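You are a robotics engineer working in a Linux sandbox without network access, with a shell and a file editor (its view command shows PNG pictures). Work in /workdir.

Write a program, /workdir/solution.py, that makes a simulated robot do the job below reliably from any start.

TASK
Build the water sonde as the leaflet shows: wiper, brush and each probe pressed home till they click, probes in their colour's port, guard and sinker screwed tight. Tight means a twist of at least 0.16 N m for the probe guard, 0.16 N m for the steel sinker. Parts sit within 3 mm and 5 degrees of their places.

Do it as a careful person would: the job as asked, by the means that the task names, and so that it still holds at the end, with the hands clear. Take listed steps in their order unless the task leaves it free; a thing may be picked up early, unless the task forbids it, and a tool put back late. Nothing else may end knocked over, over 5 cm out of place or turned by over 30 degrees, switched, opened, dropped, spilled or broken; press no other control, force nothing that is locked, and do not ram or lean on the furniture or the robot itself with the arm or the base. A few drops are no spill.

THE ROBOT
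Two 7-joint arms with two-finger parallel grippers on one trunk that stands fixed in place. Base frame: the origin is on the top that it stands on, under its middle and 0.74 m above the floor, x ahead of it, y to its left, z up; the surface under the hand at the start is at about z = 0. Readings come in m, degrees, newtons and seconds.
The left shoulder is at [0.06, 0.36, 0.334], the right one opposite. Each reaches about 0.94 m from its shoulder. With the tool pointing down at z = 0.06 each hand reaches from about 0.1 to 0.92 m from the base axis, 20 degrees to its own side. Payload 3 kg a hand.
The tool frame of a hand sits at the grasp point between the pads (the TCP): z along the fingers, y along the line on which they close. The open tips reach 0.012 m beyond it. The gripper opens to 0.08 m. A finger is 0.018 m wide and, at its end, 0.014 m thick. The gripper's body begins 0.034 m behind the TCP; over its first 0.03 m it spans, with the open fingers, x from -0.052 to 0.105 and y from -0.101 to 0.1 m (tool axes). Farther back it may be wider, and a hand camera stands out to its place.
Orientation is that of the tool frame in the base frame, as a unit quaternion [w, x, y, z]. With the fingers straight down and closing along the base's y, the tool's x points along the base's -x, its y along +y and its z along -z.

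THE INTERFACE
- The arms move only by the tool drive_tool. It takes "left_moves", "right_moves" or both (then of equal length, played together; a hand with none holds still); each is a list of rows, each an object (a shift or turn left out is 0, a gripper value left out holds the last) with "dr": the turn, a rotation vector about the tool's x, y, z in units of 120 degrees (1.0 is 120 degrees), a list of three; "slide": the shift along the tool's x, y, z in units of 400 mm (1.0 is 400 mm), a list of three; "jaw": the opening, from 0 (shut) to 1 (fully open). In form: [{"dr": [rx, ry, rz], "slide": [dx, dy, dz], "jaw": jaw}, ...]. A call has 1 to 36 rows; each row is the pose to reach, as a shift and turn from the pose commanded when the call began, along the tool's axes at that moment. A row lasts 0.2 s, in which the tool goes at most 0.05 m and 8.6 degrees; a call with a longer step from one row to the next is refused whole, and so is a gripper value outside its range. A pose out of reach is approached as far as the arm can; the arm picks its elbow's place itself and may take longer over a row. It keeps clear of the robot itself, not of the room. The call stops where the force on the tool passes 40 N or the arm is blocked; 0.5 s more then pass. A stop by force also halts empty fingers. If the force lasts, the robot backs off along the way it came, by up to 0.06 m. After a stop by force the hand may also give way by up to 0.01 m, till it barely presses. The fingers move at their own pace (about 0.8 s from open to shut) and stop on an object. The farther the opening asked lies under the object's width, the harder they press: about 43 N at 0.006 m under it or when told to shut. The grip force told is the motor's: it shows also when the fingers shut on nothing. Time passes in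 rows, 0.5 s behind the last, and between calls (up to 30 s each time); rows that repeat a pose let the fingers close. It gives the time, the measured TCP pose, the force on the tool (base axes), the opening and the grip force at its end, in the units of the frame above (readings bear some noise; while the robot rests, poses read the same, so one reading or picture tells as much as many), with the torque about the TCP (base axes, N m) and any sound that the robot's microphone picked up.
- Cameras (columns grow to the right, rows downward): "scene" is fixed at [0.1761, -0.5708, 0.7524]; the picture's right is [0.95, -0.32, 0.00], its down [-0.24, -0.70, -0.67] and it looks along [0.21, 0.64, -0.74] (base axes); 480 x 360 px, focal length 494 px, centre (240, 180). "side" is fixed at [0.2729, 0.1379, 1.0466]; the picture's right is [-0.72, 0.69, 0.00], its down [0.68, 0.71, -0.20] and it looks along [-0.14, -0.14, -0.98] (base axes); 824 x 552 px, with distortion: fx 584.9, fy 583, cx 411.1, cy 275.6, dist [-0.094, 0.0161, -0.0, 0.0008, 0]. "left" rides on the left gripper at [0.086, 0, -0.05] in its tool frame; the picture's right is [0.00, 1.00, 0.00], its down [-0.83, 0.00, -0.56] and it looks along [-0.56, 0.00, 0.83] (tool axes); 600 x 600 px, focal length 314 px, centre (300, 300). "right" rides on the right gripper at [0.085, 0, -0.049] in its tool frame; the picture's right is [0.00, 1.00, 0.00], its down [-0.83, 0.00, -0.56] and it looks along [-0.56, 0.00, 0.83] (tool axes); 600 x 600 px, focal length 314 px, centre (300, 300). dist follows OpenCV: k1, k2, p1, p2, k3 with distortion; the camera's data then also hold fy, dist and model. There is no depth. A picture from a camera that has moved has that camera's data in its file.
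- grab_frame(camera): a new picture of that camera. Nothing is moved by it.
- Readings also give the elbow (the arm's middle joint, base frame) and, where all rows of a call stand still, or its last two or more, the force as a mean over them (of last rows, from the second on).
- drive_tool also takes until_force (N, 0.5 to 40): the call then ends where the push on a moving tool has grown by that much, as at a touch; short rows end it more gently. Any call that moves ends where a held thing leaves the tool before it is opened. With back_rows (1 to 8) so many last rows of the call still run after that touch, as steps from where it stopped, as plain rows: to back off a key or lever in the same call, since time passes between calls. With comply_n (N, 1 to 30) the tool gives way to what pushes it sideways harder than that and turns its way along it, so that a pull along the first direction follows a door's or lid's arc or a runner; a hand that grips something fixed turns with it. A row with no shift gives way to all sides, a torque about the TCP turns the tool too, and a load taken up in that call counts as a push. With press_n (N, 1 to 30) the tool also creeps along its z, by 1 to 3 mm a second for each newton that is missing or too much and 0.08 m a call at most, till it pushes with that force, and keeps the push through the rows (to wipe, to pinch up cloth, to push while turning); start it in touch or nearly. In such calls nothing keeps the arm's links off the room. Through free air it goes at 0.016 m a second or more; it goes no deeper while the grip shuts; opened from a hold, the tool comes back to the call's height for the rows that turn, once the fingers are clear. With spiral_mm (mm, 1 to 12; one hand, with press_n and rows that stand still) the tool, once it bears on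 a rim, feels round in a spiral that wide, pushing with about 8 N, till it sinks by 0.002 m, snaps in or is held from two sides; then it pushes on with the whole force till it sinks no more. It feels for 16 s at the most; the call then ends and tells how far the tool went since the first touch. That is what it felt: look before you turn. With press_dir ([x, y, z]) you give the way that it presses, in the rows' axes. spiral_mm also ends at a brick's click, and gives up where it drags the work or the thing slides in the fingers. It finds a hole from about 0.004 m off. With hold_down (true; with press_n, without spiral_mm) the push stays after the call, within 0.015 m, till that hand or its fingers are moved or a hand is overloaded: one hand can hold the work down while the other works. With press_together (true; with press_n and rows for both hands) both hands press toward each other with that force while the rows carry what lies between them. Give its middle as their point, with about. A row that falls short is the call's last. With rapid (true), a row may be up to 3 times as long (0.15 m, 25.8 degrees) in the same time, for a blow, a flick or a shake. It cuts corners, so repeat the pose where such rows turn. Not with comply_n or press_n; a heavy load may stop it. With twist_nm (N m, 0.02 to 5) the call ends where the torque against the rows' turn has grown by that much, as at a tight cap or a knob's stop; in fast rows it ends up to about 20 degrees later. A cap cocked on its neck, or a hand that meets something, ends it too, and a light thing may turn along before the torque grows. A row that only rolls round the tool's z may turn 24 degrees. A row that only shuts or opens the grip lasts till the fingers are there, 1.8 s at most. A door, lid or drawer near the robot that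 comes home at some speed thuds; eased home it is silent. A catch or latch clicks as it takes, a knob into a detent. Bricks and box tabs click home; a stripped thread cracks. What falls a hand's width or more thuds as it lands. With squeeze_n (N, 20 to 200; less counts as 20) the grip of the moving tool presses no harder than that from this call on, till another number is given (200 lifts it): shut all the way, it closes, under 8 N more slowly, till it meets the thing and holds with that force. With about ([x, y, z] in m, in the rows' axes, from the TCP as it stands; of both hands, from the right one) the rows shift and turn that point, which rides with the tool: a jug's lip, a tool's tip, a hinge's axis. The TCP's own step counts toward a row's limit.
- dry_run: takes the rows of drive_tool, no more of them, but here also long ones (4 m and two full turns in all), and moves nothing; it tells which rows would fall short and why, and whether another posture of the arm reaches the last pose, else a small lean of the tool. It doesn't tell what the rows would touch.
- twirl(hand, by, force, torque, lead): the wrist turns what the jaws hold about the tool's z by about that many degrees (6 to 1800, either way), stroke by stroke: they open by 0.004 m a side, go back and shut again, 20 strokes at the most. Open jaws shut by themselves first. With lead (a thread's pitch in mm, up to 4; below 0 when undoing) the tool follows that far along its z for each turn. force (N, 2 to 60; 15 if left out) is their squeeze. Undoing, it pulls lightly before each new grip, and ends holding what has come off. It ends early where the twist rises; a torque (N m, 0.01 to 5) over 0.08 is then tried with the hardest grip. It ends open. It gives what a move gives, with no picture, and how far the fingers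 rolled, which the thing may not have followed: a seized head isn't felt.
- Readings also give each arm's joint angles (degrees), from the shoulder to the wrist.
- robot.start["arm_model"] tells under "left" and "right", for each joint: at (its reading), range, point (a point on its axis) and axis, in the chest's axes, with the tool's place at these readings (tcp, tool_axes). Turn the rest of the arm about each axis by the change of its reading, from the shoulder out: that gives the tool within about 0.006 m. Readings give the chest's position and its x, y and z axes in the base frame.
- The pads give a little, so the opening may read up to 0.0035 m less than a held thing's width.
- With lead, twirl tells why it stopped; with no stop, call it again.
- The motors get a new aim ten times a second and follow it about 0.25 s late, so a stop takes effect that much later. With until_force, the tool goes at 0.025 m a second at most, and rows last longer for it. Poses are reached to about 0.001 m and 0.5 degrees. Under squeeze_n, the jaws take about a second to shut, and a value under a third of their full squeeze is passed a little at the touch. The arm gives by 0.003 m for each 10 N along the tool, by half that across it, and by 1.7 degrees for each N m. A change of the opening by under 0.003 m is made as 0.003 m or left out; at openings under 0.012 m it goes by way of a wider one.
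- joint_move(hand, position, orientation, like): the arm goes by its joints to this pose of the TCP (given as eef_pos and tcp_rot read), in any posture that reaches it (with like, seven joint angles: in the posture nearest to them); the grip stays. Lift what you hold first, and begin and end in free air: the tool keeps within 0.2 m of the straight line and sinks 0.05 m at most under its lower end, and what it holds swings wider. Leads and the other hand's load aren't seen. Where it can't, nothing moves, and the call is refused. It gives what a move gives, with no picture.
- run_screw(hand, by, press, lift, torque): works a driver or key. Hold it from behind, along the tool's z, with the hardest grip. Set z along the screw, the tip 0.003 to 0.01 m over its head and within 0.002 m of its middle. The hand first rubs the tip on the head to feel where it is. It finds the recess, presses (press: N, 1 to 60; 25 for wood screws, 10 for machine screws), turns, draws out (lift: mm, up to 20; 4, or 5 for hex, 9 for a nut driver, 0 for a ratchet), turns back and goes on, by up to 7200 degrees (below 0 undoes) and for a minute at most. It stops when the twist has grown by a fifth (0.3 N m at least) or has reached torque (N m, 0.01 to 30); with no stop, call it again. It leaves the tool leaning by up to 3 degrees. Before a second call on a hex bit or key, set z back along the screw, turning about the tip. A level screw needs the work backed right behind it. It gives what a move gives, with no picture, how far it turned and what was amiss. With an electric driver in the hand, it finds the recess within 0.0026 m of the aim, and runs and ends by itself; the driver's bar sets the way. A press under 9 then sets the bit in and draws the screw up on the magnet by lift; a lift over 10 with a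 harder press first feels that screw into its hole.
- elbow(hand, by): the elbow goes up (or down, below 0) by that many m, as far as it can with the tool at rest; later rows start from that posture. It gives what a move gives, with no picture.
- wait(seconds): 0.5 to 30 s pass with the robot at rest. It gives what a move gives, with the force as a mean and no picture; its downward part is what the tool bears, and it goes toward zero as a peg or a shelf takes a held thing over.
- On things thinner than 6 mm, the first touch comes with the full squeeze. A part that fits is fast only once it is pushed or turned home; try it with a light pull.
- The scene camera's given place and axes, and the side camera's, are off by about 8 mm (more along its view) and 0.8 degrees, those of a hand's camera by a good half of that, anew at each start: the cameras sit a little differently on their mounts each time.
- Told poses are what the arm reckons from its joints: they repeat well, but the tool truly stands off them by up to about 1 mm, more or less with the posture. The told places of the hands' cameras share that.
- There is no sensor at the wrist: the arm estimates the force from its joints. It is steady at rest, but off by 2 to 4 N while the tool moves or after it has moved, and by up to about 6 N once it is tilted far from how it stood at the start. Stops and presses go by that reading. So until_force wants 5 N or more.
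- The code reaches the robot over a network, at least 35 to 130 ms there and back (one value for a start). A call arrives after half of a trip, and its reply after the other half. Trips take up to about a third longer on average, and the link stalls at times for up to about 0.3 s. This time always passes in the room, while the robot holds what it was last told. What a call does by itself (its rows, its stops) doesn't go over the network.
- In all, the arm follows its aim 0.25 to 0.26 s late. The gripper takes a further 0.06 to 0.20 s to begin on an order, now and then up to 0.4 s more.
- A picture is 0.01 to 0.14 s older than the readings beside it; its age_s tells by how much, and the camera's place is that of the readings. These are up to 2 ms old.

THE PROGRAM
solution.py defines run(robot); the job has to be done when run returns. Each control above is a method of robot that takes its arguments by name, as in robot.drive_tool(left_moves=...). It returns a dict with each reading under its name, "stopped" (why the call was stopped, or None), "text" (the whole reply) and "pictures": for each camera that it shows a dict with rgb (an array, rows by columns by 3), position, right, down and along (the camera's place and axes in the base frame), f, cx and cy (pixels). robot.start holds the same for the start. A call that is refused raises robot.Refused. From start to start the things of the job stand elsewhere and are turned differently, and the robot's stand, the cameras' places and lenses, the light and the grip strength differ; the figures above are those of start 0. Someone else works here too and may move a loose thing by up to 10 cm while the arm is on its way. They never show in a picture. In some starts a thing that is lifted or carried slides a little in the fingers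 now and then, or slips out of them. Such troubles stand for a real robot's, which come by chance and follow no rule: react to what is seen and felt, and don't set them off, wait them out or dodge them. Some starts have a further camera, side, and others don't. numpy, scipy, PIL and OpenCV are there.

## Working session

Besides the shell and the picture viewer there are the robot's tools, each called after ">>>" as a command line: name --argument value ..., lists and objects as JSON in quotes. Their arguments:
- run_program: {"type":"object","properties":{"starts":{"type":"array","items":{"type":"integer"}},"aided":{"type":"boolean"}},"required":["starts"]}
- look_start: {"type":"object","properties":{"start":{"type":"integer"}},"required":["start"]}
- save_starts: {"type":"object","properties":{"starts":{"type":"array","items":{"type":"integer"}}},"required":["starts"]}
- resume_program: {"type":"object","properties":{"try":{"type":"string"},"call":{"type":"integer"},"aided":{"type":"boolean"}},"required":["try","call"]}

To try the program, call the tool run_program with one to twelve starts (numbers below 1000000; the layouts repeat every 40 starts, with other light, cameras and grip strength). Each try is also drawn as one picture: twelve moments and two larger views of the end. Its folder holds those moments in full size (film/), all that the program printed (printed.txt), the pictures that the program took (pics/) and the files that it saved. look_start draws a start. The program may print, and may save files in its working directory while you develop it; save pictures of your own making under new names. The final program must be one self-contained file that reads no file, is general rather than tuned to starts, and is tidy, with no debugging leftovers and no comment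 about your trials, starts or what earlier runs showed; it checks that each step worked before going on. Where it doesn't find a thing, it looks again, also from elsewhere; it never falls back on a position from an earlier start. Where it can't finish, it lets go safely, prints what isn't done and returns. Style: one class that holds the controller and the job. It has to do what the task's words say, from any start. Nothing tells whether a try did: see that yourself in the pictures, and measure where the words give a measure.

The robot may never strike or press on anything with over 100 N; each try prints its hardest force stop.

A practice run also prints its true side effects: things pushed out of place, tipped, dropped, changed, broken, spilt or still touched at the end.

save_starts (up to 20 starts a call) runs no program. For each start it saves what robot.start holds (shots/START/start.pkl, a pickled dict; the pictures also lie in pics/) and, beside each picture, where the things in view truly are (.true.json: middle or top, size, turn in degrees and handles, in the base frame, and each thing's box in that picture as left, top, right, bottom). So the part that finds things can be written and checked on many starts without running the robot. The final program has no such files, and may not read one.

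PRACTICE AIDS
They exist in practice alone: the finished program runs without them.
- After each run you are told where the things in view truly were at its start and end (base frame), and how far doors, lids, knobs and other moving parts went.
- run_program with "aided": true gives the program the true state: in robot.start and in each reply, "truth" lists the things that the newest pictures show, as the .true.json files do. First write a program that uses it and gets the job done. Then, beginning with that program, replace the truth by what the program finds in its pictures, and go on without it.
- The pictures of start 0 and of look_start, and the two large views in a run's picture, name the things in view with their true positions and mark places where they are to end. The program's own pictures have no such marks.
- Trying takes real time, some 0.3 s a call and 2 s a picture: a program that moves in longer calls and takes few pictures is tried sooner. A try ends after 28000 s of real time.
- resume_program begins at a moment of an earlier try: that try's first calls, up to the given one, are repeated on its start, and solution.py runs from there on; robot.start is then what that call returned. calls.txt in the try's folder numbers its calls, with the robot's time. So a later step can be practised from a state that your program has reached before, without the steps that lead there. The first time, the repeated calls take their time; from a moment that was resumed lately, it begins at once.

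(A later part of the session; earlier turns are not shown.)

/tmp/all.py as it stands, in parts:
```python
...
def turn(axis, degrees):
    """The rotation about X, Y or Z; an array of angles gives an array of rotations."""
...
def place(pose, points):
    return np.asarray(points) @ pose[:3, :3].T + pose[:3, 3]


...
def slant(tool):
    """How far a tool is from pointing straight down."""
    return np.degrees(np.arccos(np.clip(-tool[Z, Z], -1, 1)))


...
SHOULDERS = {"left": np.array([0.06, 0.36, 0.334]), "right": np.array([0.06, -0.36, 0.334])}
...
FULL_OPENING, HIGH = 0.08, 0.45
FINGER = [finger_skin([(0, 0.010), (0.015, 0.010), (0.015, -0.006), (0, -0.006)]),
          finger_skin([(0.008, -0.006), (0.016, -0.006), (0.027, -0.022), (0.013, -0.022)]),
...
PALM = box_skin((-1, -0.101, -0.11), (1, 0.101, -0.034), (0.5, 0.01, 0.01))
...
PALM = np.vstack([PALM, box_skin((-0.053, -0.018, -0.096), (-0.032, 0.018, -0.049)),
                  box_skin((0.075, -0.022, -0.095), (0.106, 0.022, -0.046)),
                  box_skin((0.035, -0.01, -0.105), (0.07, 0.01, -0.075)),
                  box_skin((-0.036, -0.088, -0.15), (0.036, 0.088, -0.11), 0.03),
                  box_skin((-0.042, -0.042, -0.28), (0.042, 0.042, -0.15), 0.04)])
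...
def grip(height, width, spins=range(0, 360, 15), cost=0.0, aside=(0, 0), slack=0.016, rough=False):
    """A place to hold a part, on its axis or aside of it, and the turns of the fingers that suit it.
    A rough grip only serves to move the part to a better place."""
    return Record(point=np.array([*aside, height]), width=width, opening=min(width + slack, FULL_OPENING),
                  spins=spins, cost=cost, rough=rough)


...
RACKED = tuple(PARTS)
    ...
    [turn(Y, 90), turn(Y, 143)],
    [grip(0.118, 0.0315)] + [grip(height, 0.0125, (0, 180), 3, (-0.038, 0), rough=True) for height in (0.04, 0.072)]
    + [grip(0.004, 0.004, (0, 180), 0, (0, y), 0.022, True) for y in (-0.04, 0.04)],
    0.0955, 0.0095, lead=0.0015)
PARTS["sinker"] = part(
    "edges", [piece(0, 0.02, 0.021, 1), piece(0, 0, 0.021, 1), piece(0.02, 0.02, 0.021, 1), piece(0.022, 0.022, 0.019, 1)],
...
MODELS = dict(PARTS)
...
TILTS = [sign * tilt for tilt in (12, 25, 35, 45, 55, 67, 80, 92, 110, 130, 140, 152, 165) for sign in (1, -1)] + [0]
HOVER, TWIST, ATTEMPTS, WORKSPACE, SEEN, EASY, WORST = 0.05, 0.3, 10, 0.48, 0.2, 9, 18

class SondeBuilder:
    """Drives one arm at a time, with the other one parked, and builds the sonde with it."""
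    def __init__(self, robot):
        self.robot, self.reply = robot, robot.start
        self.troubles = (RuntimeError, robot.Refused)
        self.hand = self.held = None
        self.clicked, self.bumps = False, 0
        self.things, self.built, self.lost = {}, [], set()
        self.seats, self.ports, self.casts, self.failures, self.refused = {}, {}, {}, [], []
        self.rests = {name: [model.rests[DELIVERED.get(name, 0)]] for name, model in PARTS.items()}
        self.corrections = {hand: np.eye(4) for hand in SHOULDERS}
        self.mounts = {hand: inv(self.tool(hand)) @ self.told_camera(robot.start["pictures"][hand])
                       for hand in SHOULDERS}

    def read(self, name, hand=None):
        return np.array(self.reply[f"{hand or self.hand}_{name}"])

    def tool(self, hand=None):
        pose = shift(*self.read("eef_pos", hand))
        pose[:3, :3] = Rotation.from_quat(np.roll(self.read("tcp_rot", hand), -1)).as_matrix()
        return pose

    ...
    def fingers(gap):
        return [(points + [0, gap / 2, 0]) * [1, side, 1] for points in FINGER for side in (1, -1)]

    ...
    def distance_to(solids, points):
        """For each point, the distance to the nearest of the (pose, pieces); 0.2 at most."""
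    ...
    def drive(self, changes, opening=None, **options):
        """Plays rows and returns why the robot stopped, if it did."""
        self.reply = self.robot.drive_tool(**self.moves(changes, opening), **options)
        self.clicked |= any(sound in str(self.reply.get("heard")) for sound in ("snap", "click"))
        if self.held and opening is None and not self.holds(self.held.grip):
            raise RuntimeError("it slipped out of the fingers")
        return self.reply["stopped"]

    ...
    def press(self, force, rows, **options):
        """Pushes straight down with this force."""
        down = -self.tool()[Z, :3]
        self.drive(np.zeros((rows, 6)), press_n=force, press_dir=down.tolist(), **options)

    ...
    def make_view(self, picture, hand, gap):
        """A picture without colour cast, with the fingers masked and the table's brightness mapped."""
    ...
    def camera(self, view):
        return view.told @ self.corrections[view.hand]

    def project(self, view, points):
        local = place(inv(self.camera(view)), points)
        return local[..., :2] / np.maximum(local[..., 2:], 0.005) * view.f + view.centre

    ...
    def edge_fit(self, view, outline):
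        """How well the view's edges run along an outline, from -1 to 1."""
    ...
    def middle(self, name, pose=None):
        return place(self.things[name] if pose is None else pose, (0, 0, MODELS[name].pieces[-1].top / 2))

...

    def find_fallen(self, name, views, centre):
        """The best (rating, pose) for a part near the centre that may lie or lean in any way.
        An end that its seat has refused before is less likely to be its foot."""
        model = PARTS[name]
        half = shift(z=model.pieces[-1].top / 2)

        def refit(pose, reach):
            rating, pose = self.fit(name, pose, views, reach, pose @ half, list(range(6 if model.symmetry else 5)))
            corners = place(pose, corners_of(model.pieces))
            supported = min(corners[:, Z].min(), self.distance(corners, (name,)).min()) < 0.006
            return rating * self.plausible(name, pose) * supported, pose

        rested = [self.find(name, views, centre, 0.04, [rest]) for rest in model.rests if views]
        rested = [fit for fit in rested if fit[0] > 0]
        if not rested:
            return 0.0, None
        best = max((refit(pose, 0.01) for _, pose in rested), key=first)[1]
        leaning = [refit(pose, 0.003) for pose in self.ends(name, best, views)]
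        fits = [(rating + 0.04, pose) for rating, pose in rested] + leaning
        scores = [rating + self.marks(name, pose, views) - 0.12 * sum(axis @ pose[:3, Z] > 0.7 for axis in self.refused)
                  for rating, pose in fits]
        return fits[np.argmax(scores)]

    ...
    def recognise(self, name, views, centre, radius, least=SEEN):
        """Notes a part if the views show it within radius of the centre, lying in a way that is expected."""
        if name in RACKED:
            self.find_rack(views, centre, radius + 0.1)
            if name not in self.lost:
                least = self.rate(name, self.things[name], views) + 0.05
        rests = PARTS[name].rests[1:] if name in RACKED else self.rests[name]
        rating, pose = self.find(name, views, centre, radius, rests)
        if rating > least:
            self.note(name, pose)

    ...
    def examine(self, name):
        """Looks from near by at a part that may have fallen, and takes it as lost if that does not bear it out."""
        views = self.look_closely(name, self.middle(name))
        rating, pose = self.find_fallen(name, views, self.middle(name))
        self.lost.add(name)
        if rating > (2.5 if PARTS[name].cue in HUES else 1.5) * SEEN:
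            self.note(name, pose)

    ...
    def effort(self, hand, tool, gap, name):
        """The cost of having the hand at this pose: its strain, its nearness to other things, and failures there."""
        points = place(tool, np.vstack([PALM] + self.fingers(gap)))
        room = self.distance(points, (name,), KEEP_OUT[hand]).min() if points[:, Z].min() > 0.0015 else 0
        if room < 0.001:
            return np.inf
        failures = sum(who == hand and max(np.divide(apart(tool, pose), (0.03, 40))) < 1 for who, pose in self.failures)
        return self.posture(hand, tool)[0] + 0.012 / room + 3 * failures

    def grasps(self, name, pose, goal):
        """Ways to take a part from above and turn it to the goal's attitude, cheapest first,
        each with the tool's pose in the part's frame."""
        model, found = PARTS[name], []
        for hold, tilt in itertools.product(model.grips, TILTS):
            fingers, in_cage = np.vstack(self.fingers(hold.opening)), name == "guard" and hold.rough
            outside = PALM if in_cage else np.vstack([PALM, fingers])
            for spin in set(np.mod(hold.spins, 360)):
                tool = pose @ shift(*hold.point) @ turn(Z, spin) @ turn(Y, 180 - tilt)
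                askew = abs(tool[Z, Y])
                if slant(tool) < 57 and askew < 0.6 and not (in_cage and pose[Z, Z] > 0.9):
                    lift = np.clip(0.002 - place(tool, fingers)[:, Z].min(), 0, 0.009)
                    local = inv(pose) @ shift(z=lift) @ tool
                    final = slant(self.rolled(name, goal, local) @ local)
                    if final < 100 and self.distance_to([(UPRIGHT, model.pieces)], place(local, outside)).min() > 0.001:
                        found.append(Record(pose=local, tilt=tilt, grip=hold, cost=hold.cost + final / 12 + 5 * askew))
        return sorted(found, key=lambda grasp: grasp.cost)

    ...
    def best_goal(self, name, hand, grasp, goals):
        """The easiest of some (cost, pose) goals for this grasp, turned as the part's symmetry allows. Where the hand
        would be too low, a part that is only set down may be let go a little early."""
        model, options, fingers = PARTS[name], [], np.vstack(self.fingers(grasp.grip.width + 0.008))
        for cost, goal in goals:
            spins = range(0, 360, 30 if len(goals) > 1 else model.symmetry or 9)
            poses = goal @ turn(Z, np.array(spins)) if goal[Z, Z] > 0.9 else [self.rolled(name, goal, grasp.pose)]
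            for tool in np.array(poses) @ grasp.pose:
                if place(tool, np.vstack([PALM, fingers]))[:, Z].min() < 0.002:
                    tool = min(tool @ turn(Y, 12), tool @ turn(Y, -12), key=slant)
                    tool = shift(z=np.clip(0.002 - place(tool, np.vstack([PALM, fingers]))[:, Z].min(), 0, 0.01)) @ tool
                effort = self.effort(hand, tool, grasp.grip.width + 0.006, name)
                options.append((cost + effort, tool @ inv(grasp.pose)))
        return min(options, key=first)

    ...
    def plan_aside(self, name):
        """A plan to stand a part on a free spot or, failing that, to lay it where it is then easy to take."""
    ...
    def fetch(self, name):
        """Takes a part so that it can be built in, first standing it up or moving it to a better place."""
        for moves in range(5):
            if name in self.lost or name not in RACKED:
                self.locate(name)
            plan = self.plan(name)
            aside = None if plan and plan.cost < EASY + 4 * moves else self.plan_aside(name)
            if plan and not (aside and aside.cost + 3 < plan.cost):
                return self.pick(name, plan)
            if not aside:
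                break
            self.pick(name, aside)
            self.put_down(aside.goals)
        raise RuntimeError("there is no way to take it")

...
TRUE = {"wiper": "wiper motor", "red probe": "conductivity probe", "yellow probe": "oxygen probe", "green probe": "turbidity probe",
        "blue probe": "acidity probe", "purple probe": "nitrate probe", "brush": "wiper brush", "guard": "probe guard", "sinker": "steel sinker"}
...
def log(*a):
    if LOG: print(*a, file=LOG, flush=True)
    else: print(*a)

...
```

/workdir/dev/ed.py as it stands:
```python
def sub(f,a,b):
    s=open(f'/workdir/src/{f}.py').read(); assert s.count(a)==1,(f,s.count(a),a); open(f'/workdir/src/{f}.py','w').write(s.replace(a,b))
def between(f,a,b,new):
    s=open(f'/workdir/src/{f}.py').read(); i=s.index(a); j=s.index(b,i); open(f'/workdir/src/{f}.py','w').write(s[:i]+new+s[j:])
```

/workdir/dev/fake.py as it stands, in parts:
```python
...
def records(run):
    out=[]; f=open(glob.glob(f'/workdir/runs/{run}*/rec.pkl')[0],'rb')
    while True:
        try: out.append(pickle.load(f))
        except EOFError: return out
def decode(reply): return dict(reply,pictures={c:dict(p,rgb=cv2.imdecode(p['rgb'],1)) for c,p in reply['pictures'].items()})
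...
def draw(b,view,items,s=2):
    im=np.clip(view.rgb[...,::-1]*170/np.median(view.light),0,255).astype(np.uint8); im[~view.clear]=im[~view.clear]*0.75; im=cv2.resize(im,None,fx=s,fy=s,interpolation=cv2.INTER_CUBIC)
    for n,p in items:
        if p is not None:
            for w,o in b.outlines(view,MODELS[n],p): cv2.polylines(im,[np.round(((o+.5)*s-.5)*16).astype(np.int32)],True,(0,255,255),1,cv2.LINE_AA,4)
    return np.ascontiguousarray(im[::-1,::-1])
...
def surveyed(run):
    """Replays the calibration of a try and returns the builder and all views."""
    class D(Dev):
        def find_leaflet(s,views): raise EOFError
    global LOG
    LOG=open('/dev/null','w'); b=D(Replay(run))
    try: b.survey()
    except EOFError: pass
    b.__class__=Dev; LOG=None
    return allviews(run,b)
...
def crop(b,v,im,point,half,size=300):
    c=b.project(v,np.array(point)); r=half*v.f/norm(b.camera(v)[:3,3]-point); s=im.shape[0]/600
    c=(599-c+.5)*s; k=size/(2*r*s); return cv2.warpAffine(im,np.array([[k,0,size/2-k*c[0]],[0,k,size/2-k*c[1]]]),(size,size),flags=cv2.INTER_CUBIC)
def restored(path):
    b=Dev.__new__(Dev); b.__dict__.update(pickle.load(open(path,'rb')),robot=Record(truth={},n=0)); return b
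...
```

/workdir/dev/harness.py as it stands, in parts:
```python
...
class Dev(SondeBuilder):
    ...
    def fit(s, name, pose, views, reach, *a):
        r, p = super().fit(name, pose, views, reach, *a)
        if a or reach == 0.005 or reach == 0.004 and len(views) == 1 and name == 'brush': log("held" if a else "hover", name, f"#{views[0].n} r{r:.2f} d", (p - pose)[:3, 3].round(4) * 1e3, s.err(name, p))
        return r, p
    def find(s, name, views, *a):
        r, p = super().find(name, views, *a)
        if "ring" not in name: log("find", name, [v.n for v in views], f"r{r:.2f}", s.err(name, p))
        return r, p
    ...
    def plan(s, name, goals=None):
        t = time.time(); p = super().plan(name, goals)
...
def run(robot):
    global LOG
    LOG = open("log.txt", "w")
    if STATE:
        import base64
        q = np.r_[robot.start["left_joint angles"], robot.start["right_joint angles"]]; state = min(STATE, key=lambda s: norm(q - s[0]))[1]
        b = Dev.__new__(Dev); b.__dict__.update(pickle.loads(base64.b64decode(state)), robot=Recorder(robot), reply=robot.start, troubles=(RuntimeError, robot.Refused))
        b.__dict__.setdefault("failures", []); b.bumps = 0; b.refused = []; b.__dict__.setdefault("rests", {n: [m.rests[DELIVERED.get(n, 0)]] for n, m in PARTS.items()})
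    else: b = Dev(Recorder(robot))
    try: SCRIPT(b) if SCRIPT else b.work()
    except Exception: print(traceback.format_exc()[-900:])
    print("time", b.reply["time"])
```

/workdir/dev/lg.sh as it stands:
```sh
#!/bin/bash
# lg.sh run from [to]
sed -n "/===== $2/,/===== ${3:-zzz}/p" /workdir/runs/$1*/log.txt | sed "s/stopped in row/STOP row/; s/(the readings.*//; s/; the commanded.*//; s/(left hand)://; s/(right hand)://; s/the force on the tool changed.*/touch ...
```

```bash
cd /workdir; cat > /tmp/a.py <<'E'
from fake import *
# moves of things while the hand is empty
for d in sorted(glob.glob('/workdir/runs/03[23]*')):
    run=d.split('/')[-1]; rec=records(run); last={}; out=[]; grab=0
    for n,(name,kw,r) in enumerate(rec):
        if isinstance(r,str): continue
        if name=='grab_frame': grab=n
        if name not in('drive_tool','joint_move'): continue
        h=kw.get('hand') or ('left' if 'left_moves' in kw else 'right'); p=np.array(r[h+'_eef_pos'])
        for t in r.get('truth') or []:
            k=t['name']; c=np.array(t['centre'])
            if k in TRUE.values() or k=='probe block':
                if k in last and norm(c-last[k][0])>0.012 and abs(c[2]-last[k][0][2])<0.003 and c[2]<0.07 and r[h+'_grasp_force']<5 and last[k][1]<5:
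                    out.append(f"#{n}(pic {grab}) {k} {norm(c-last[k][0]):.3f} hand z{p[2]:.2f} d{norm(p-last[k][0]):.2f}")
                last[k]=c,r[h+'_grasp_force']
    print(run,'; '.join(out))
E
/tmp/py /tmp/a.py
```

```text
032_start100 #240(pic 239) probe guard 0.066 hand z0.09 d0.07; #241(pic 239) probe guard 0.032 hand z0.07 d0.12
032_start101 
032_start102 
032_start103 
032_start104 
032_start105 
032_start106 
032_start107 
032_start108 
032_start109 
032_start110 #173(pic 167) wiper brush 0.048 hand z0.06 d0.06; #175(pic 174) wiper brush 0.022 hand z0.16 d0.16
032_start111 
033_start112 
033_start113 #409(pic 408) probe guard 0.046 hand z0.17 d0.10
033_start114 #230(pic 229) probe guard 0.056 hand z0.17 d0.10; #231(pic 229) probe guard 0.017 hand z0.15 d0.10
033_start115 
033_start116 
033_start117 
033_start118 
033_start119 #239(pic 238) probe guard 0.062 hand z0.17 d0.10
033_start122 
033_start127 
033_start129 
033_start134 
```

```bash
cd /workdir; cat > /tmp/a.py <<'E'
from fake import *
import re
for d in sorted(glob.glob('/workdir/runs/03[23]*')):
    run=d.split('/')[-1]; rec=records(run); L=open(d+'/log.txt').read()
    parts=re.split(r'===== ',L)[1:]; taps={p.split(' after')[0][:2]:p.count("'press_n': 12")+p.count("spiral") for p in parts}
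    m=re.search(r'===== brush after call (\d+)',L)
    if not m: continue
    n=int(m[1]); W=[]
    for a in [int(re.search(r'===== red probe after call (\d+)',L)[1]),n]:
        t=[t for k in range(a+1) if not isinstance(rec[k][2],str) for t in rec[k][2].get('truth') or [] if t['name']=='wiper motor'][-1]; W.append((t['centre'][:2],t['tilt']))
    g=re.findall(r'plan brush 0 (.*) cost',L)
    print(run,{k:v for k,v in taps.items() if v},W,g[-1:])
E
/tmp/py /tmp/a.py
```

```text
032_start100 {'re': 1, 'pu': 1, 'gu': 1} [([0.29, -0.1], 1), ([0.29, -0.1], 1)] ['left tilt 0 w 0.014']
032_start101 {'br': 2, 'si': 1} [([0.29, 0.001], 1), ([0.29, 0.001], 1)] ['right tilt 0 w 0.014']
032_start102 {'si': 1} [([0.29, 0.001], 1), ([0.29, 0.001], 1)] ['left tilt 0 w 0.068']
032_start103 {} [([0.24, -0.049], 1), ([0.24, -0.049], 1)] ['left tilt 0 w 0.068']
032_start104 {'bl': 1, 'si': 1} [([0.29, 0.0], 0), ([0.29, 0.0], 0)] ['right tilt 0 w 0.014']
032_start107 {'wi': 1, 'br': 2, 'si': 1} [([0.29, 0.001], 1), ([0.29, 0.001], 1)] ['left tilt 0 w 0.014']
032_start108 {'re': 1} [([0.291, 0.001], 1), ([0.291, 0.001], 1)] ['right tilt 0 w 0.014']
032_start109 {'si': 1} [([0.291, -0.1], 1), ([0.291, -0.1], 1)] ['right tilt -12 w 0.014']
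032_start110 {} [([0.29, 0.0], 1), ([0.29, 0.0], 1)] ['left tilt 0 w 0.014']
032_start111 {} [([0.291, 0.001], 1), ([0.291, 0.001], 1)] ['right tilt 0 w 0.068']
033_start112 {'bl': 1} [([0.29, 0.0], 1), ([0.29, 0.0], 1)] ['right tilt 0 w 0.014']
033_start113 {'wi': 1, 'ye': 1, 'br': 28, 'si': 1} [([0.291, -0.099], 2), ([0.291, -0.099], 2)] ['right tilt 12 w 0.068']
033_start114 {'wi': 1, 'br': 1} [([0.29, 0.0], 1), ([0.29, 0.0], 1)] ['left tilt 0 w 0.014']
033_start115 {'br': 10} [([0.291, 0.002], 3), ([0.291, 0.002], 3)] ['right tilt 0 w 0.014']
033_start116 {'re': 2} [([0.29, 0.0], 1), ([0.29, 0.0], 1)] ['left tilt 0 w 0.068']
033_start117 {'si': 1} [([0.29, 0.0], 1), ([0.29, 0.0], 1)] ['right tilt 0 w 0.014']
033_start118 {'re': 1, 'br': 1, 'si': 1} [([0.29, 0.1], 1), ([0.29, 0.1], 1)] ['left tilt 0 w 0.014']
033_start119 {'wi': 1, 'gr': 1, 'br': 1, 'si': 1} [([0.291, 0.002], 3), ([0.291, 0.002], 3)] ['right tilt 0 w 0.014']
033_start122 {'gr': 1} [([0.29, -0.099], 1), ([0.29, -0.099], 1)] ['right tilt -12 w 0.014']
033_start127 {'gr': 1, 'bl': 1} [([0.29, -0.1], 0), ([0.29, -0.1], 0)] ['right tilt 0 w 0.014']
033_start129 {'re': 9} [([0.29, -0.55], 1), ([0.29, -0.55], 1)] ['right tilt 12 w 0.068']
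033_start134 {'ye': 1, 'gu': 1} [([0.291, -0.55], 1), ([0.291, -0.55], 1)] ['right tilt -25 w 0.068']
```

```bash
cd /workdir; for r in 115 119 113; do W=200 dev/lg.sh 033_start$r "wiper" "red"| tail -n +8 | head -18 | grep -v "=====" | sed 's/ Tz.*q\[[^]]*\]//'; grep calib runs/033_start$r/log.txt | cut -c1-120; done;  W=200 dev/lg.sh 033_start129 "red" "yellow"| tail -n +8 | head -40 | grep -v "press_n: 12\|r 2  p" | sed 's/ Tz.*q\[[^]]*\]//'; grep calib runs/033_start129/log.txt | cut -c1-120
```

```text
  #61 t94.8 r 2  p[0.2274 0.1578 0.1221] F[-2 -0 -2]
  #63 t99.0 r 15  p[0.2914 0.0003 0.1919] F[-1 0 -0]
held wiper #64 r0.42 d [ 0.5 -0.3  1.1] err[-0.2 -1.1 1.0] yaw -71.8 true -168.0 tilt 0
  #65 t100.9 r 5 {uf: 7} p[0.2907 0.0007 0.1742] F[-1 1 1]
  #66 t102.8 r 7 {uf: 7} p[0.2902 0.0005 0.1595] F[-2 1 -3] STOP row 6  touch
  #67 t105.0 r 8 {press_n: 30} p[0.2909 0.0010 0.1551] F[-7 -6 30] heard: snap
  #68 t106.9 r 6 {press_n: 2} p[0.2905 0.0011 0.1551] F[1 2 2]
note wiper [0.2911 0.0011 0.0942] err[-0.0 -1.2 1.2] yaw -72.4 true -174.0 tilt 3
  #69 t107.9 r 1  p[0.2901 0.0004 0.1538] F[-2 1 1]
  #70 t108.9 r 2  p[0.2900 -0.0003 0.2037] F[-0 0 -1]
calib left [0.5 1.3 0.4] [ 0.51 -0.21  0.51] sonde [0.289 0.   ] 0.03 {'red': -108, 'yellow': -36, 'green': 36, 'blue': 
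calib right [-0.4 -0.   3.2] [-0.15 -0.66 -0.01] sonde [ 0.2905 -0.0001] -0.31 {'red': -108, 'yellow': -36, 'green': 36,
  #63 t97.9 r 2  p[0.1622 0.1034 0.1229] F[-1 -1 -2]
  #65 t102.5 r 16  p[0.2890 0.0004 0.1922] F[1 -1 1]
held wiper #66 r0.38 d [-0.6  0.5 -0.3] err[-1.5 -0.2 -0.4] yaw 80.8 true 8.0 tilt 0
  #67 t104.4 r 5 {uf: 7} p[0.2900 0.0006 0.1758] F[-0 0 0]
  #68 t105.9 r 7 {uf: 7} p[0.2899 0.0008 0.1667] F[0 -2 -0] STOP row 4  touch
  #69 t107.3 r 4 {press_n: 12} p[0.2904 0.0010 0.1609] F[-1 -2 10]
  #70 t109.5 r 8 {press_n: 30} p[0.2913 0.0014 0.1556] F[-6 -8 28] heard: snap
  #71 t111.4 r 6 {press_n: 2} p[0.2912 0.0012 0.1556] F[1 2 0]
note wiper [0.2906 0.0022 0.093 ] err[-0.4 -0.2 0.0] yaw 81.1 true 10.0 tilt 3
  #72 t112.9 r 1  p[0.2906 0.0003 0.1551] F[0 -0 1]
  #73 t113.9 r 2  p[0.2900 0.0007 0.2048] F[0 -1 0]
calib left [ 0.7 -4.2 -6.8] [ 0.09  0.09 -0.25] sonde [0.2911 0.0005] 0.03 {'red': -108, 'yellow': -36, 'green': 36, 'bl
calib right [ 2.3 -0.5 -7.6] [ 0.73  0.15 -0.26] sonde [0.2896 0.001 ] 0.09 {'red': -108, 'yellow': -36, 'green': 36, 'b
  #63 t100.2 r 2  p[0.1608 0.0641 0.1221] F[-1 -2 1]
  #65 t105.5 r 21  p[0.2905 -0.0991 0.1923] F[-1 0 1]
held wiper #66 r0.38 d [0.  0.3 1. ] err[-0.5 0.3 1.5] yaw -116.7 true -175.0 tilt 1
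  #67 t107.4 r 5 {uf: 7} p[0.2904 -0.0989 0.1734] F[0 -1 1]
  #68 t108.7 r 6 {uf: 7} p[0.2903 -0.0993 0.1656] F[-0 -0 -1] STOP row 4  touch
  #69 t110.1 r 4 {press_n: 12} p[0.2908 -0.0988 0.1607] F[-3 -2 10]
  #70 t112.3 r 8 {press_n: 30} p[0.2915 -0.0980 0.1547] F[-7 -6 29] heard: snap
  #71 t114.1 r 6 {press_n: 2} p[0.2913 -0.0984 0.1547] F[-0 2 3]
note wiper [ 0.2915 -0.0977  0.0939] err[0.4 1.0 0.9] yaw -117.1 true -174.0 tilt 2
  #72 t115.6 r 1  p[0.2905 -0.0992 0.1539] F[-2 -0 1]
  #73 t116.6 r 2  p[0.2906 -0.0989 0.2041] F[-1 -0 -1]
calib left [-0.5  8.6  7.1] [-0.15  0.41 -0.21] sonde [ 0.2891 -0.1016] 0.16 {'red': -108, 'yellow': -36, 'green': 36, '
calib right [ 3.6 -3.9 -6.2] [0.02 0.03 0.2 ] sonde [ 0.2907 -0.0991] 0.18 {'red': -108, 'yellow': -36, 'green': 36, 'bl
  #67 t111.5 r 1  p[0.2369 -0.3100 0.0763] F[1 0 -1]
  #70 t118.2 r 22  p[0.2789 -0.5786 0.2683] F[-1 0 2]
held red probe #72 r0.84 d [-0.4 -0.3  0.4] err[0.6 2.3 -0.0] yaw -126.2 true 160.0 tilt 0
  #73 t120.8 r 5 {uf: 7} p[0.2805 -0.5780 0.2519] F[-3 -0 -0]
  #74 t125.1 r 19 {uf: 7} p[0.2799 -0.5780 0.1786] F[-1 -0 0]
  #75 t126.4 r 6 {uf: 7} p[0.2799 -0.5786 0.1713] F[-2 -1 2] STOP row 4  touch
  #78 t129.8 r 5 {uf: 7} p[0.2822 -0.5779 0.1713] F[-2 0 1] STOP row 3  touch
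  #81 t133.1 r 5 {uf: 7} p[0.2810 -0.5765 0.1710] F[-1 -0 0] STOP row 2  touch
  #84 t136.6 r 6 {uf: 7} p[0.2785 -0.5764 0.1711] F[-1 -1 2] STOP row 3  touch
  #87 t140.0 r 6 {uf: 7} p[0.2778 -0.5785 0.1710] F[-2 -1 3] STOP row 3  touch
  #90 t143.3 r 5 {uf: 7} p[0.2786 -0.5802 0.1709] F[-2 -0 2] STOP row 3  touch
  #93 t146.8 r 6 {uf: 7} p[0.2813 -0.5794 0.1708] F[-2 -0 1] STOP row 3  touch
  #96 t150.1 r 5 {uf: 7} p[0.2798 -0.5789 0.1709] F[-3 -0 1] STOP row 2  touch
  #99 t153.5 r 5 {uf: 7} p[0.2843 -0.5790 0.1707] F[-3 -1 1] STOP row 3  touch
  #102 t157.2 r 5 {uf: 7} p[0.2829 -0.5757 0.1635] F[-3 0 -1] STOP row 4  touch
  #103 t159.3 r 8 {press_n: 30} p[0.2830 -0.5759 0.1589] F[-6 7 31] heard: snap
  #104 t161.1 r 6 {press_n: 2} p[0.2831 -0.5756 0.1588] F[-3 0 2]
note red probe [ 0.2828 -0.5765  0.0925] err[1.9 1.7 -0.5] yaw -125.6 true 162.0 tilt 2
  #105 t162.1 r 1  p[0.2831 -0.5756 0.1588] F[-3 -1 1]
calib right [-2.7 -0.6  6.6] [-0.53  0.12  0.24] sonde [ 0.289  -0.5509] 0.02 {'red': -108, 'yellow': -36, 'green': 36, 
```

```bash
cd /workdir; cat > /tmp/a.py <<'E'
from fake import *
rows=[]
for d in sorted(glob.glob('/workdir/runs/03[23]*')):
    run=d.split('/')[-1]; rec=records(run); prev=None; out=[]
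    for n,(name,kw,r) in enumerate(rec):
        if isinstance(r,str) or name!='drive_tool': continue
        h='left' if 'left_moves' in kw else 'right'; p=np.array(r[h+'_eef_pos'])
        if kw.get('press_n')==30:
            u=p[:2]-SHOULDERS[h][:2]; R=norm(u); u/=R; t=np.array([-u[1],u[0]]); F=np.array(r[h+'_force']); dp=(p-prev)*1e3
            b=SondeBuilder.__new__(SondeBuilder); b.reply=r
            rows.append((h=='left',R,F[:2]@u,F[:2]@t,F[2],dp[:2]@u,dp[:2]@t,dp[2],slant(b.tool(h))))
        prev=p
A=np.array(rows)
for left in (0,1):
  for lo,hi in ((0,.32),(.32,.38),(.38,.46),(.46,.7)):
    m=(A[:,0]==left)&(A[:,1]>lo)&(A[:,1]<=hi)
    if m.sum(): print(left,lo,m.sum(),A[m,2:].mean(0).round(1),A[m,2:].std(0).round(1))
E
/tmp/py /tmp/a.py
```

```text
0 0 12 [-5.4 -0.4 29.8  0.5  0.2 -5.3 41. ] [ 2.9  2.6  0.8  0.4  0.2  2.4 22.2]
0 0.32 36 [-8.2  0.4 29.5  1.1  0.1 -5.9  4.7] [2.3 1.8 1.2 0.5 0.4 1.9 7. ]
0 0.38 87 [-8.4 -0.  28.7  1.1  0.1 -5.9  0.3] [2.3 1.7 4.4 0.6 0.3 1.8 0.2]
0 0.46 6 [-7.1  0.8 29.7  1.2 -0.1 -5.9  6.3] [3.1 1.4 1.5 0.2 0.3 1.  6. ]
1 0.32 1 [-3.1 -2.  29.   1.8 -0.1 -1.8  0.7] [0. 0. 0. 0. 0. 0. 0.]
1 0.38 7 [-5.  -1.8 29.3  1.4 -0.4 -1.9  0.3] [1.5 0.8 1.  0.3 0.5 1.3 0.1]
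1 0.46 6 [-7.   0.2 29.4  0.9 -0.2 -5.2  4.3] [2.1 1.8 0.2 0.4 0.3 1.9 5.5]
```

```bash
cd /workdir; W=200 dev/lg.sh 033_start129 "brush" "guard" | grep -v "^held\|JM" | head -32 | cut -c1-170; cat > /tmp/a.py <<'E'
from fake import *
import re
run='033_start129'; L=open(f'/workdir/runs/{run}/log.txt').read(); n=re.search(r'===== brush after call (\d+)',L)[1]
b=restored(f'/workdir/runs/{run}/state_{n}.pkl'); rec=records(run)
b.reply=rec[319][2]; T=b.tool('right'); print(T, slant(T)); P=place(T,np.vstack([PALM]+b.fingers(0.08)))
for k,p in b.things.items(): print(k,p[:3,3],b.distance_to([(p,MODELS[k].pieces)],P).min().round(4))
print(P[:,2].min(),[(t['name'],t['centre'],t['yaw']) for t in rec[317][2]['truth'] if t['name'] in('leaflet','probe block','wiper brush')])
v=b.make_view(decode(rec[317][2])['pictures']['right'],'right',0.08)
cv2.imwrite('/tmp/a.png',draw(b,v,[(k,b.things[k]) for k in('brush','rack','leaflet')],1))
E
/tmp/py /tmp/a.py
```

```text
===== brush after call 306
  #307 t539.4 r 7  p[0.3738 -0.5218 0.4502] F[-0 1 -4] Tz0.21 g0.0227 q[-2 -27 9 146 -65 103 -56]
  #310 t543.8 r 6  p[0.3826 -0.4736 0.3291] F[2 1 0] Tz0.15 g0.0799 q[-11 -30 -6 147 -6 74 -10]
  #313 t546.2 r 8  p[0.3938 -0.2937 0.3292] F[0 0 -2] Tz0.17 g0.0799 q[0 -30 9 147 6 74 9]
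find brush [311, 314] r0.84 err[-1.0 -1.3 -0.3] yaw 110.2 true -70.0 tilt 0
note brush [ 0.382  -0.3833  0.    ] err[-1.0 -1.3 -0.3] yaw 110.2 true -70.0 tilt 0
plan brush 0 right tilt -25 w 0.068 cost 6.4 0.8s
  #316 t550.1 r 10  p[0.3827 -0.3843 0.0652] F[2 -0 0] Tz0.07 g0.0799 q[-5 10 3 153 -14 42 -9]
hover brush #317 r0.88 d [0.2 0.  0. ] err[-0.8 -1.3 -0.3] yaw 110.2 true -70.0 tilt 0
  #318 t552.0 r 6 {uf: 8} p[0.3817 -0.3833 0.0452] F[1 0 -1] Tz0.11 g0.0799 q[-4 13 3 153 -16 38 -7]
  #319 t554.4 r 8 {uf: 8} p[0.3823 -0.3830 0.0151] F[0 1 -1] Tz0.15 g0.0799 q[-4 19 2 151 -18 34 -5] STOP row 8  the force on the tool passed its limit at 40 N 
RECOVER brush
  #320 t555.5 r 3  p[0.3817 -0.3828 0.1150] F[1 -0 -2] Tz0.16 g0.0799 q[-4 0 4 154 -11 50 -11]
  #322 t558.0 r 9  p[0.3834 -0.4735 0.3305] F[0 1 -1] Tz-0.03 g0.0799 q[-12 -30 -5 146 -5 75 -10]
  #325 t560.4 r 8  p[0.3959 -0.2933 0.3298] F[-0 0 0] Tz-0.03 g0.0799 q[-1 -30 10 146 7 75 8]
find brush [323, 326] r0.88 err[2.3 -0.2 -1.1] yaw -159.9 true -70.0 tilt 0
note brush [ 0.3926 -0.3796  0.0069] err[2.3 -0.2 -1.1] yaw -159.9 true -70.0 tilt 0
  #328 t567.3 r 22  p[0.4231 -0.3710 0.1536] F[2 1 2] Tz-0.01 g0.0799 q[18 -11 -22 162 -7 31 -147]
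  #329 t569.0 r 6  p[0.4139 -0.3826 0.1267] F[-1 -1 -0] Tz0.10 g0.0799 q[21 -8 -27 164 -9 22 -178]
  #331 t571.3 r 8  p[0.4194 -0.3826 0.4498] F[-1 1 -1] Tz-0.09 g0.0799 q[18 -38 -16 136 -10 82 -173]
  #334 t581.8 r 13  p[0.3954 -0.3808 0.0682] F[-0 0 -1] Tz0.13 g0.0799 q[90 40 -75 159 79 39 -56]
  #338 t586.8 r 14  p[0.3865 -0.3929 0.0683] F[-2 1 -1] Tz0.02 g0.0799 q[85 30 -73 161 73 29 24]
find brush [330, 335, 339] r0.89 err[0.1 -1.1 -0.3] yaw 110.3 true -70.0 tilt 0
find brush [330, 335, 339] r0.79 err[-3.4 -2.9 -1.1] yaw 20.2 true -70.0 tilt 0
find brush [330, 335, 339] r0.13 err[0.0 -0.6 -0.3] yaw -0.1 true -70.0 tilt 0
note brush [ 0.3831 -0.3831  0.    ] err[0.1 -1.1 -0.3] yaw 110.3 true -70.0 tilt 0
plan brush 0 right tilt 12 w 0.068 cost 7.0 0.8s
  #340 t592.7 r 9  p[0.4184 -0.3953 0.4510] F[-2 -0 0] Tz-0.10 g0.0799 q[116 52 -140 133 30 91 44]
  #343 t602.8 r 13  p[0.3823 -0.3821 0.0652] F[-1 -0 -2] Tz-0.03 g0.0799 q[-3 5 -0 162 -11 24 -193]
hover brush #344 r0.86 d [0.2 0.5 0. ] err[0.3 -0.6 -0.3] yaw 110.3 true -70.0 tilt 0
  #345 t604.7 r 6 {uf: 8} p[0.3833 -0.3825 0.0441] F[-0 1 -1] Tz0.18 g0.0799 q[-3 10 -1 161 -13 21 -192]
  #346 t606.8 r 8 {uf: 8} p[0.3838 -0.3829 0.0150] F[0 0 0] Tz0.10 g0.0799 q[-2 17 -2 159 -16 16 -189]
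[[-0.8507 -0.3454 -0.3962  0.3823]
 [-0.3122  0.9385 -0.1479 -0.383 ]
 [ 0.4229 -0.0021 -0.9062  0.0151]
 [ 0.      0.      0.      1.    ]] 25.016322634730052
sonde [ 0.289  -0.5509  0.    ] 0.059
leaflet [ 0.5074 -0.5497  0.    ] 0.0639
easel [ 0.7024 -0.5501 -0.    ] 0.0684
rack [ 0.2781 -0.3502  0.    ] 0.0247
guard [ 0.4633 -0.6711  0.0421] 0.2
brush [ 0.3819 -0.383   0.    ] 0.0059
sinker [ 0.2456 -0.6947  0.    ] 0.2
wiper [ 0.2899 -0.5513  0.093 ] 0.1171
red probe [ 0.2828 -0.5765  0.093 ] 0.1437
yellow probe [ 0.313  -0.5682  0.093 ] 0.1313
green probe [ 0.313  -0.5342  0.093 ] 0.0974
blue probe [ 0.2599 -0.5506  0.093 ] 0.1269
purple probe [ 0.2807 -0.5235  0.093 ] 0.0938
0.002116085597788033 [('wiper brush', [0.383, -0.382, 0.008], -70.0), ('probe block', [0.279, -0.349, 0.011], -73.0), ('leaflet', [0.604, -0.55, 0.133], -90.0)]
```

View /tmp/a.png

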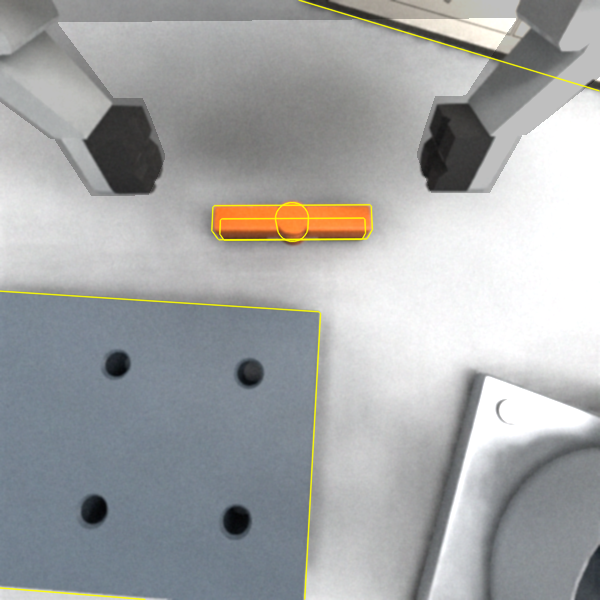

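```bash
cat > /tmp/e.py <<'E'
from ed import *
sub('head','[(0, 0.010), (0.015, 0.010),','[(0, 0.012), (0.015, 0.012),')
sub('head','''    [grip(0.118, 0.0315)] + [grip(height, 0.0125, (0, 180), 3, (-0.038, 0), rough=True) for height in (0.04, 0.072)]
    + [grip(0.004, 0.004, (0, 180), 0, (0, y), 0.022, True) for y in (-0.04, 0.04)],
    0.0955, 0.0095, lead=0.0015)
''','''    [grip(0.118, 0.0315)], 0.0955, 0.0095, lead=0.0015)
RIM_GRIPS = [grip(0.004, 0.004, (0, 180), 0, (0, y), 0.022, True) for y in (-0.04, 0.04)]
BARS = np.arange(0, 360, 60)
WINDOW = np.array([turn(Z, angle)[:3, X] * 0.0425 + (0, 0, height) for height, way in ((0.020, 1), (0.095, -1))
                   for angle in np.linspace(8.5, 51.5, 4)[::way]])
''')
sub('head','HOVER, TWIST, ATTEMPTS,','SKIM = 0.0015\nHOVER, TWIST, ATTEMPTS,')
sub('move','''        """Pushes straight down with this force."""
        down = -self.tool()[Z, :3]
        self.drive(np.zeros((rows, 6)), press_n=force, press_dir=down.tolist(), **options)''','''        """Pushes down with this force. The arm gives outward under a load, so it aims a little inward."""
        inward = (SHOULDERS[self.hand] - self.tool()[:3, 3])[:2]
        way = np.r_[0.13 * inward / norm(inward), -1] @ self.tool()[:3, :3]
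        self.drive(np.zeros((rows, 6)), press_n=force, press_dir=(way / norm(way)).tolist(), **options)''')
sub('move','self.failures, self.refused = {}, {}, {}, [], []','self.failures, self.refused, self.cage_grips = {}, {}, {}, [], [], []')
sub('see','''    def find_fallen(self, name, views, centre):
        """The best (rating, pose) for a part near the centre that may lie or lean in any way.''','''    def cage_roll(self, pose, views):
        """The angle about the guard's axis at which its first bar lies, told by the windows that face the views."""
        def rate(angle):
            windows = [(place(frame, WINDOW), frame[:3, :3] @ turn(Z, 30)[:3, X]) for frame in pose @ turn(Z, angle + BARS)]
            return sum(max(normal @ sight / norm(sight), 0) * self.edge_fit(view, self.project(view, window))
                       for window, normal in windows for view in views
                       for sight in [self.camera(view)[:3, 3] - window.mean(axis=0)])

        return max(range(60), key=rate)

    def find_fallen(self, name, views, guess):
        """The best (rating, pose) for a part near a guessed pose that may lie or lean in any way.''')
sub('see','''        rested = [self.find(name, views, centre, 0.04, [rest]) for rest in model.rests if views]
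        rested = [fit for fit in rested if fit[0] > 0]
''','''        rested = [self.find(name, views, self.middle(name, guess), 0.04, [rest]) for rest in model.rests]
        rested = [fit for fit in rested + [self.fit(name, guess, views, 0.005)] if fit[0] > 0]
''')
sub('job','''        rating, pose = self.find_fallen(name, views, self.middle(name))
''','''        rating, pose = self.find_fallen(name, views, self.things[name]) if views else (0, None)
''')
sub('job','''            if name not in self.lost:
                for other in''','''            if name not in self.lost:
                self.cage_grips = self.grips_on_cage(views) if name == "guard" else []
                for other in''')
sub('job','''    def grasps(self, name, pose, goal):''','''    def grips_on_cage(self, views):
        """Rough grips on the guard as it lies: on its bars, and on its rim if that faces up."""
        pose = self.things["guard"]
        if pose[Z, Z] > 0.9:
            return []
        return [grip(height, 0.0125, (angle, angle + 180), 3, 0.038 * turn(Z, angle)[:2, X], rough=True)
                for angle in self.cage_roll(pose, views) + BARS
                for height in (0.04, 0.072)] + RIM_GRIPS * int(pose[Z, Z] < -0.5)

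    def grasps(self, name, pose, goal):''')
sub('job','''        for hold, tilt in itertools.product(model.grips, TILTS):''','''        for hold, tilt in itertools.product(model.grips + self.cage_grips * (name == "guard"), TILTS):''')
sub('job''' if 0 else 'job','''                if slant(tool) < 57 and askew < 0.6 and not (in_cage and pose[Z, Z] > 0.9):
                    lift = np.clip(0.002 -''','''                if slant(tool) < 57 and askew < 0.6:
                    lift = np.clip(SKIM -''')
sub('job','if points[:, Z].min() > 0.0015 else 0','if points[:, Z].min() > SKIM / 2 else 0')
sub('job','''[:, Z].min() < 0.002:
                    tool = min''','''[:, Z].min() < SKIM:
                    tool = min''')
sub('job','np.clip(0.002 - place(tool, np.vstack([PALM, fingers]))','np.clip(SKIM - place(tool, np.vstack([PALM, fingers]))')
sub('job','''            aside = None if plan and plan.cost < EASY + 4 * moves else self.plan_aside(name)
''','''            in_rack = name in RACKED and self.things[name][Z, Z] > 0.9
            aside = None if plan and (in_rack or plan.cost < EASY + 4 * moves) else self.plan_aside(name)
''')
E
/tmp/py /tmp/e.py; cd /workdir; sed -i 's/b.bumps = 0;/b.bumps = 0; b.cage_grips = [];/' dev/harness.py; sed -i 's/b.__dict__.update(pickle.load(open(path,.rb.)),robot=Record(truth={},n=0))/b.__dict__.update(pickle.load(open(path,"rb")),robot=Record(truth={},n=0),cage_grips=[],bumps=0)/' dev/fake.py
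cat > /tmp/a.py <<'E'
from fake import *
import re,fake
fake.LOG=open('/dev/null','w'); ims=[]
for d in sorted(glob.glob('/workdir/runs/03[23]*')):
    run=d.split('/')[-1]; L=open(d+'/log.txt').read(); m=re.search(r'===== guard after call (\d+)',L)
    if not m: continue
    b=restored(f'{d}/state_{m[1]}.pkl'); rec=records(run); ns=eval(re.search(r'find guard (\[.*?\])',L[m.end():])[1])
    V=[b.make_view(decode(rec[n][2])['pictures'][rec[n][1]['camera']],rec[n][1]['camera'],0.08) for n in ns]
    t=[t for t in rec[ns[0]][2]['truth'] if t['name']=='probe guard'][0]
    r,p=b.find('guard',V,np.array(t['centre']),0.05,b.rests['guard']); t0=time.time(); a=b.cage_roll(p,V)
    print(run,round(r,2),a,[b.cage_roll(p,[v]) for v in V],round(time.time()-t0,1))
    v=V[0]; im=draw(b,v,[],3); im=np.ascontiguousarray((255*(im/255)**0.6).astype(np.uint8)[::-1,::-1])
    for f in p@turn(Z,a+BARS):
        w=place(f,WINDOW)
        if w[:,2].mean()>0.05: cv2.polylines(im,[np.round((b.project(v,w)+.5)*3*16).astype(np.int32)],True,(0,255,255),1,cv2.LINE_AA,4)
    ims.append(crop(b,v,np.ascontiguousarray(im[::-1,::-1]),np.array(t['centre']),0.08,200))
ims+=[ims[0]*0]*(-len(ims)%6)
cv2.imwrite('/tmp/a.png',np.vstack([np.hstack(ims[i:i+6]) for i in range(0,len(ims),6)]))
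E
/tmp/py /tmp/a.py
```

```text
Traceback (most recent call last):
  File "/tmp/a.py", line 10, in <module>
    r,p=b.find('guard',V,np.array(t['centre']),0.05,b.rests['guard']); t0=time.time(); a=b.cage_roll(p,V)
        ~~~~~~^^^^^^^^^^^^^^^^^^^^^^^^^^^^^^^^^^^^^^^^^^^^^^^^^^^^^^^
  File "/tmp/all.py", line 1412, in find
    if "ring" not in name: log("find", name, [v.n for v in views], f"r{r:.2f}", s.err(name, p))
                                              ^^^
AttributeError: 'types.SimpleNamespace' object has no attribute 'n'
```

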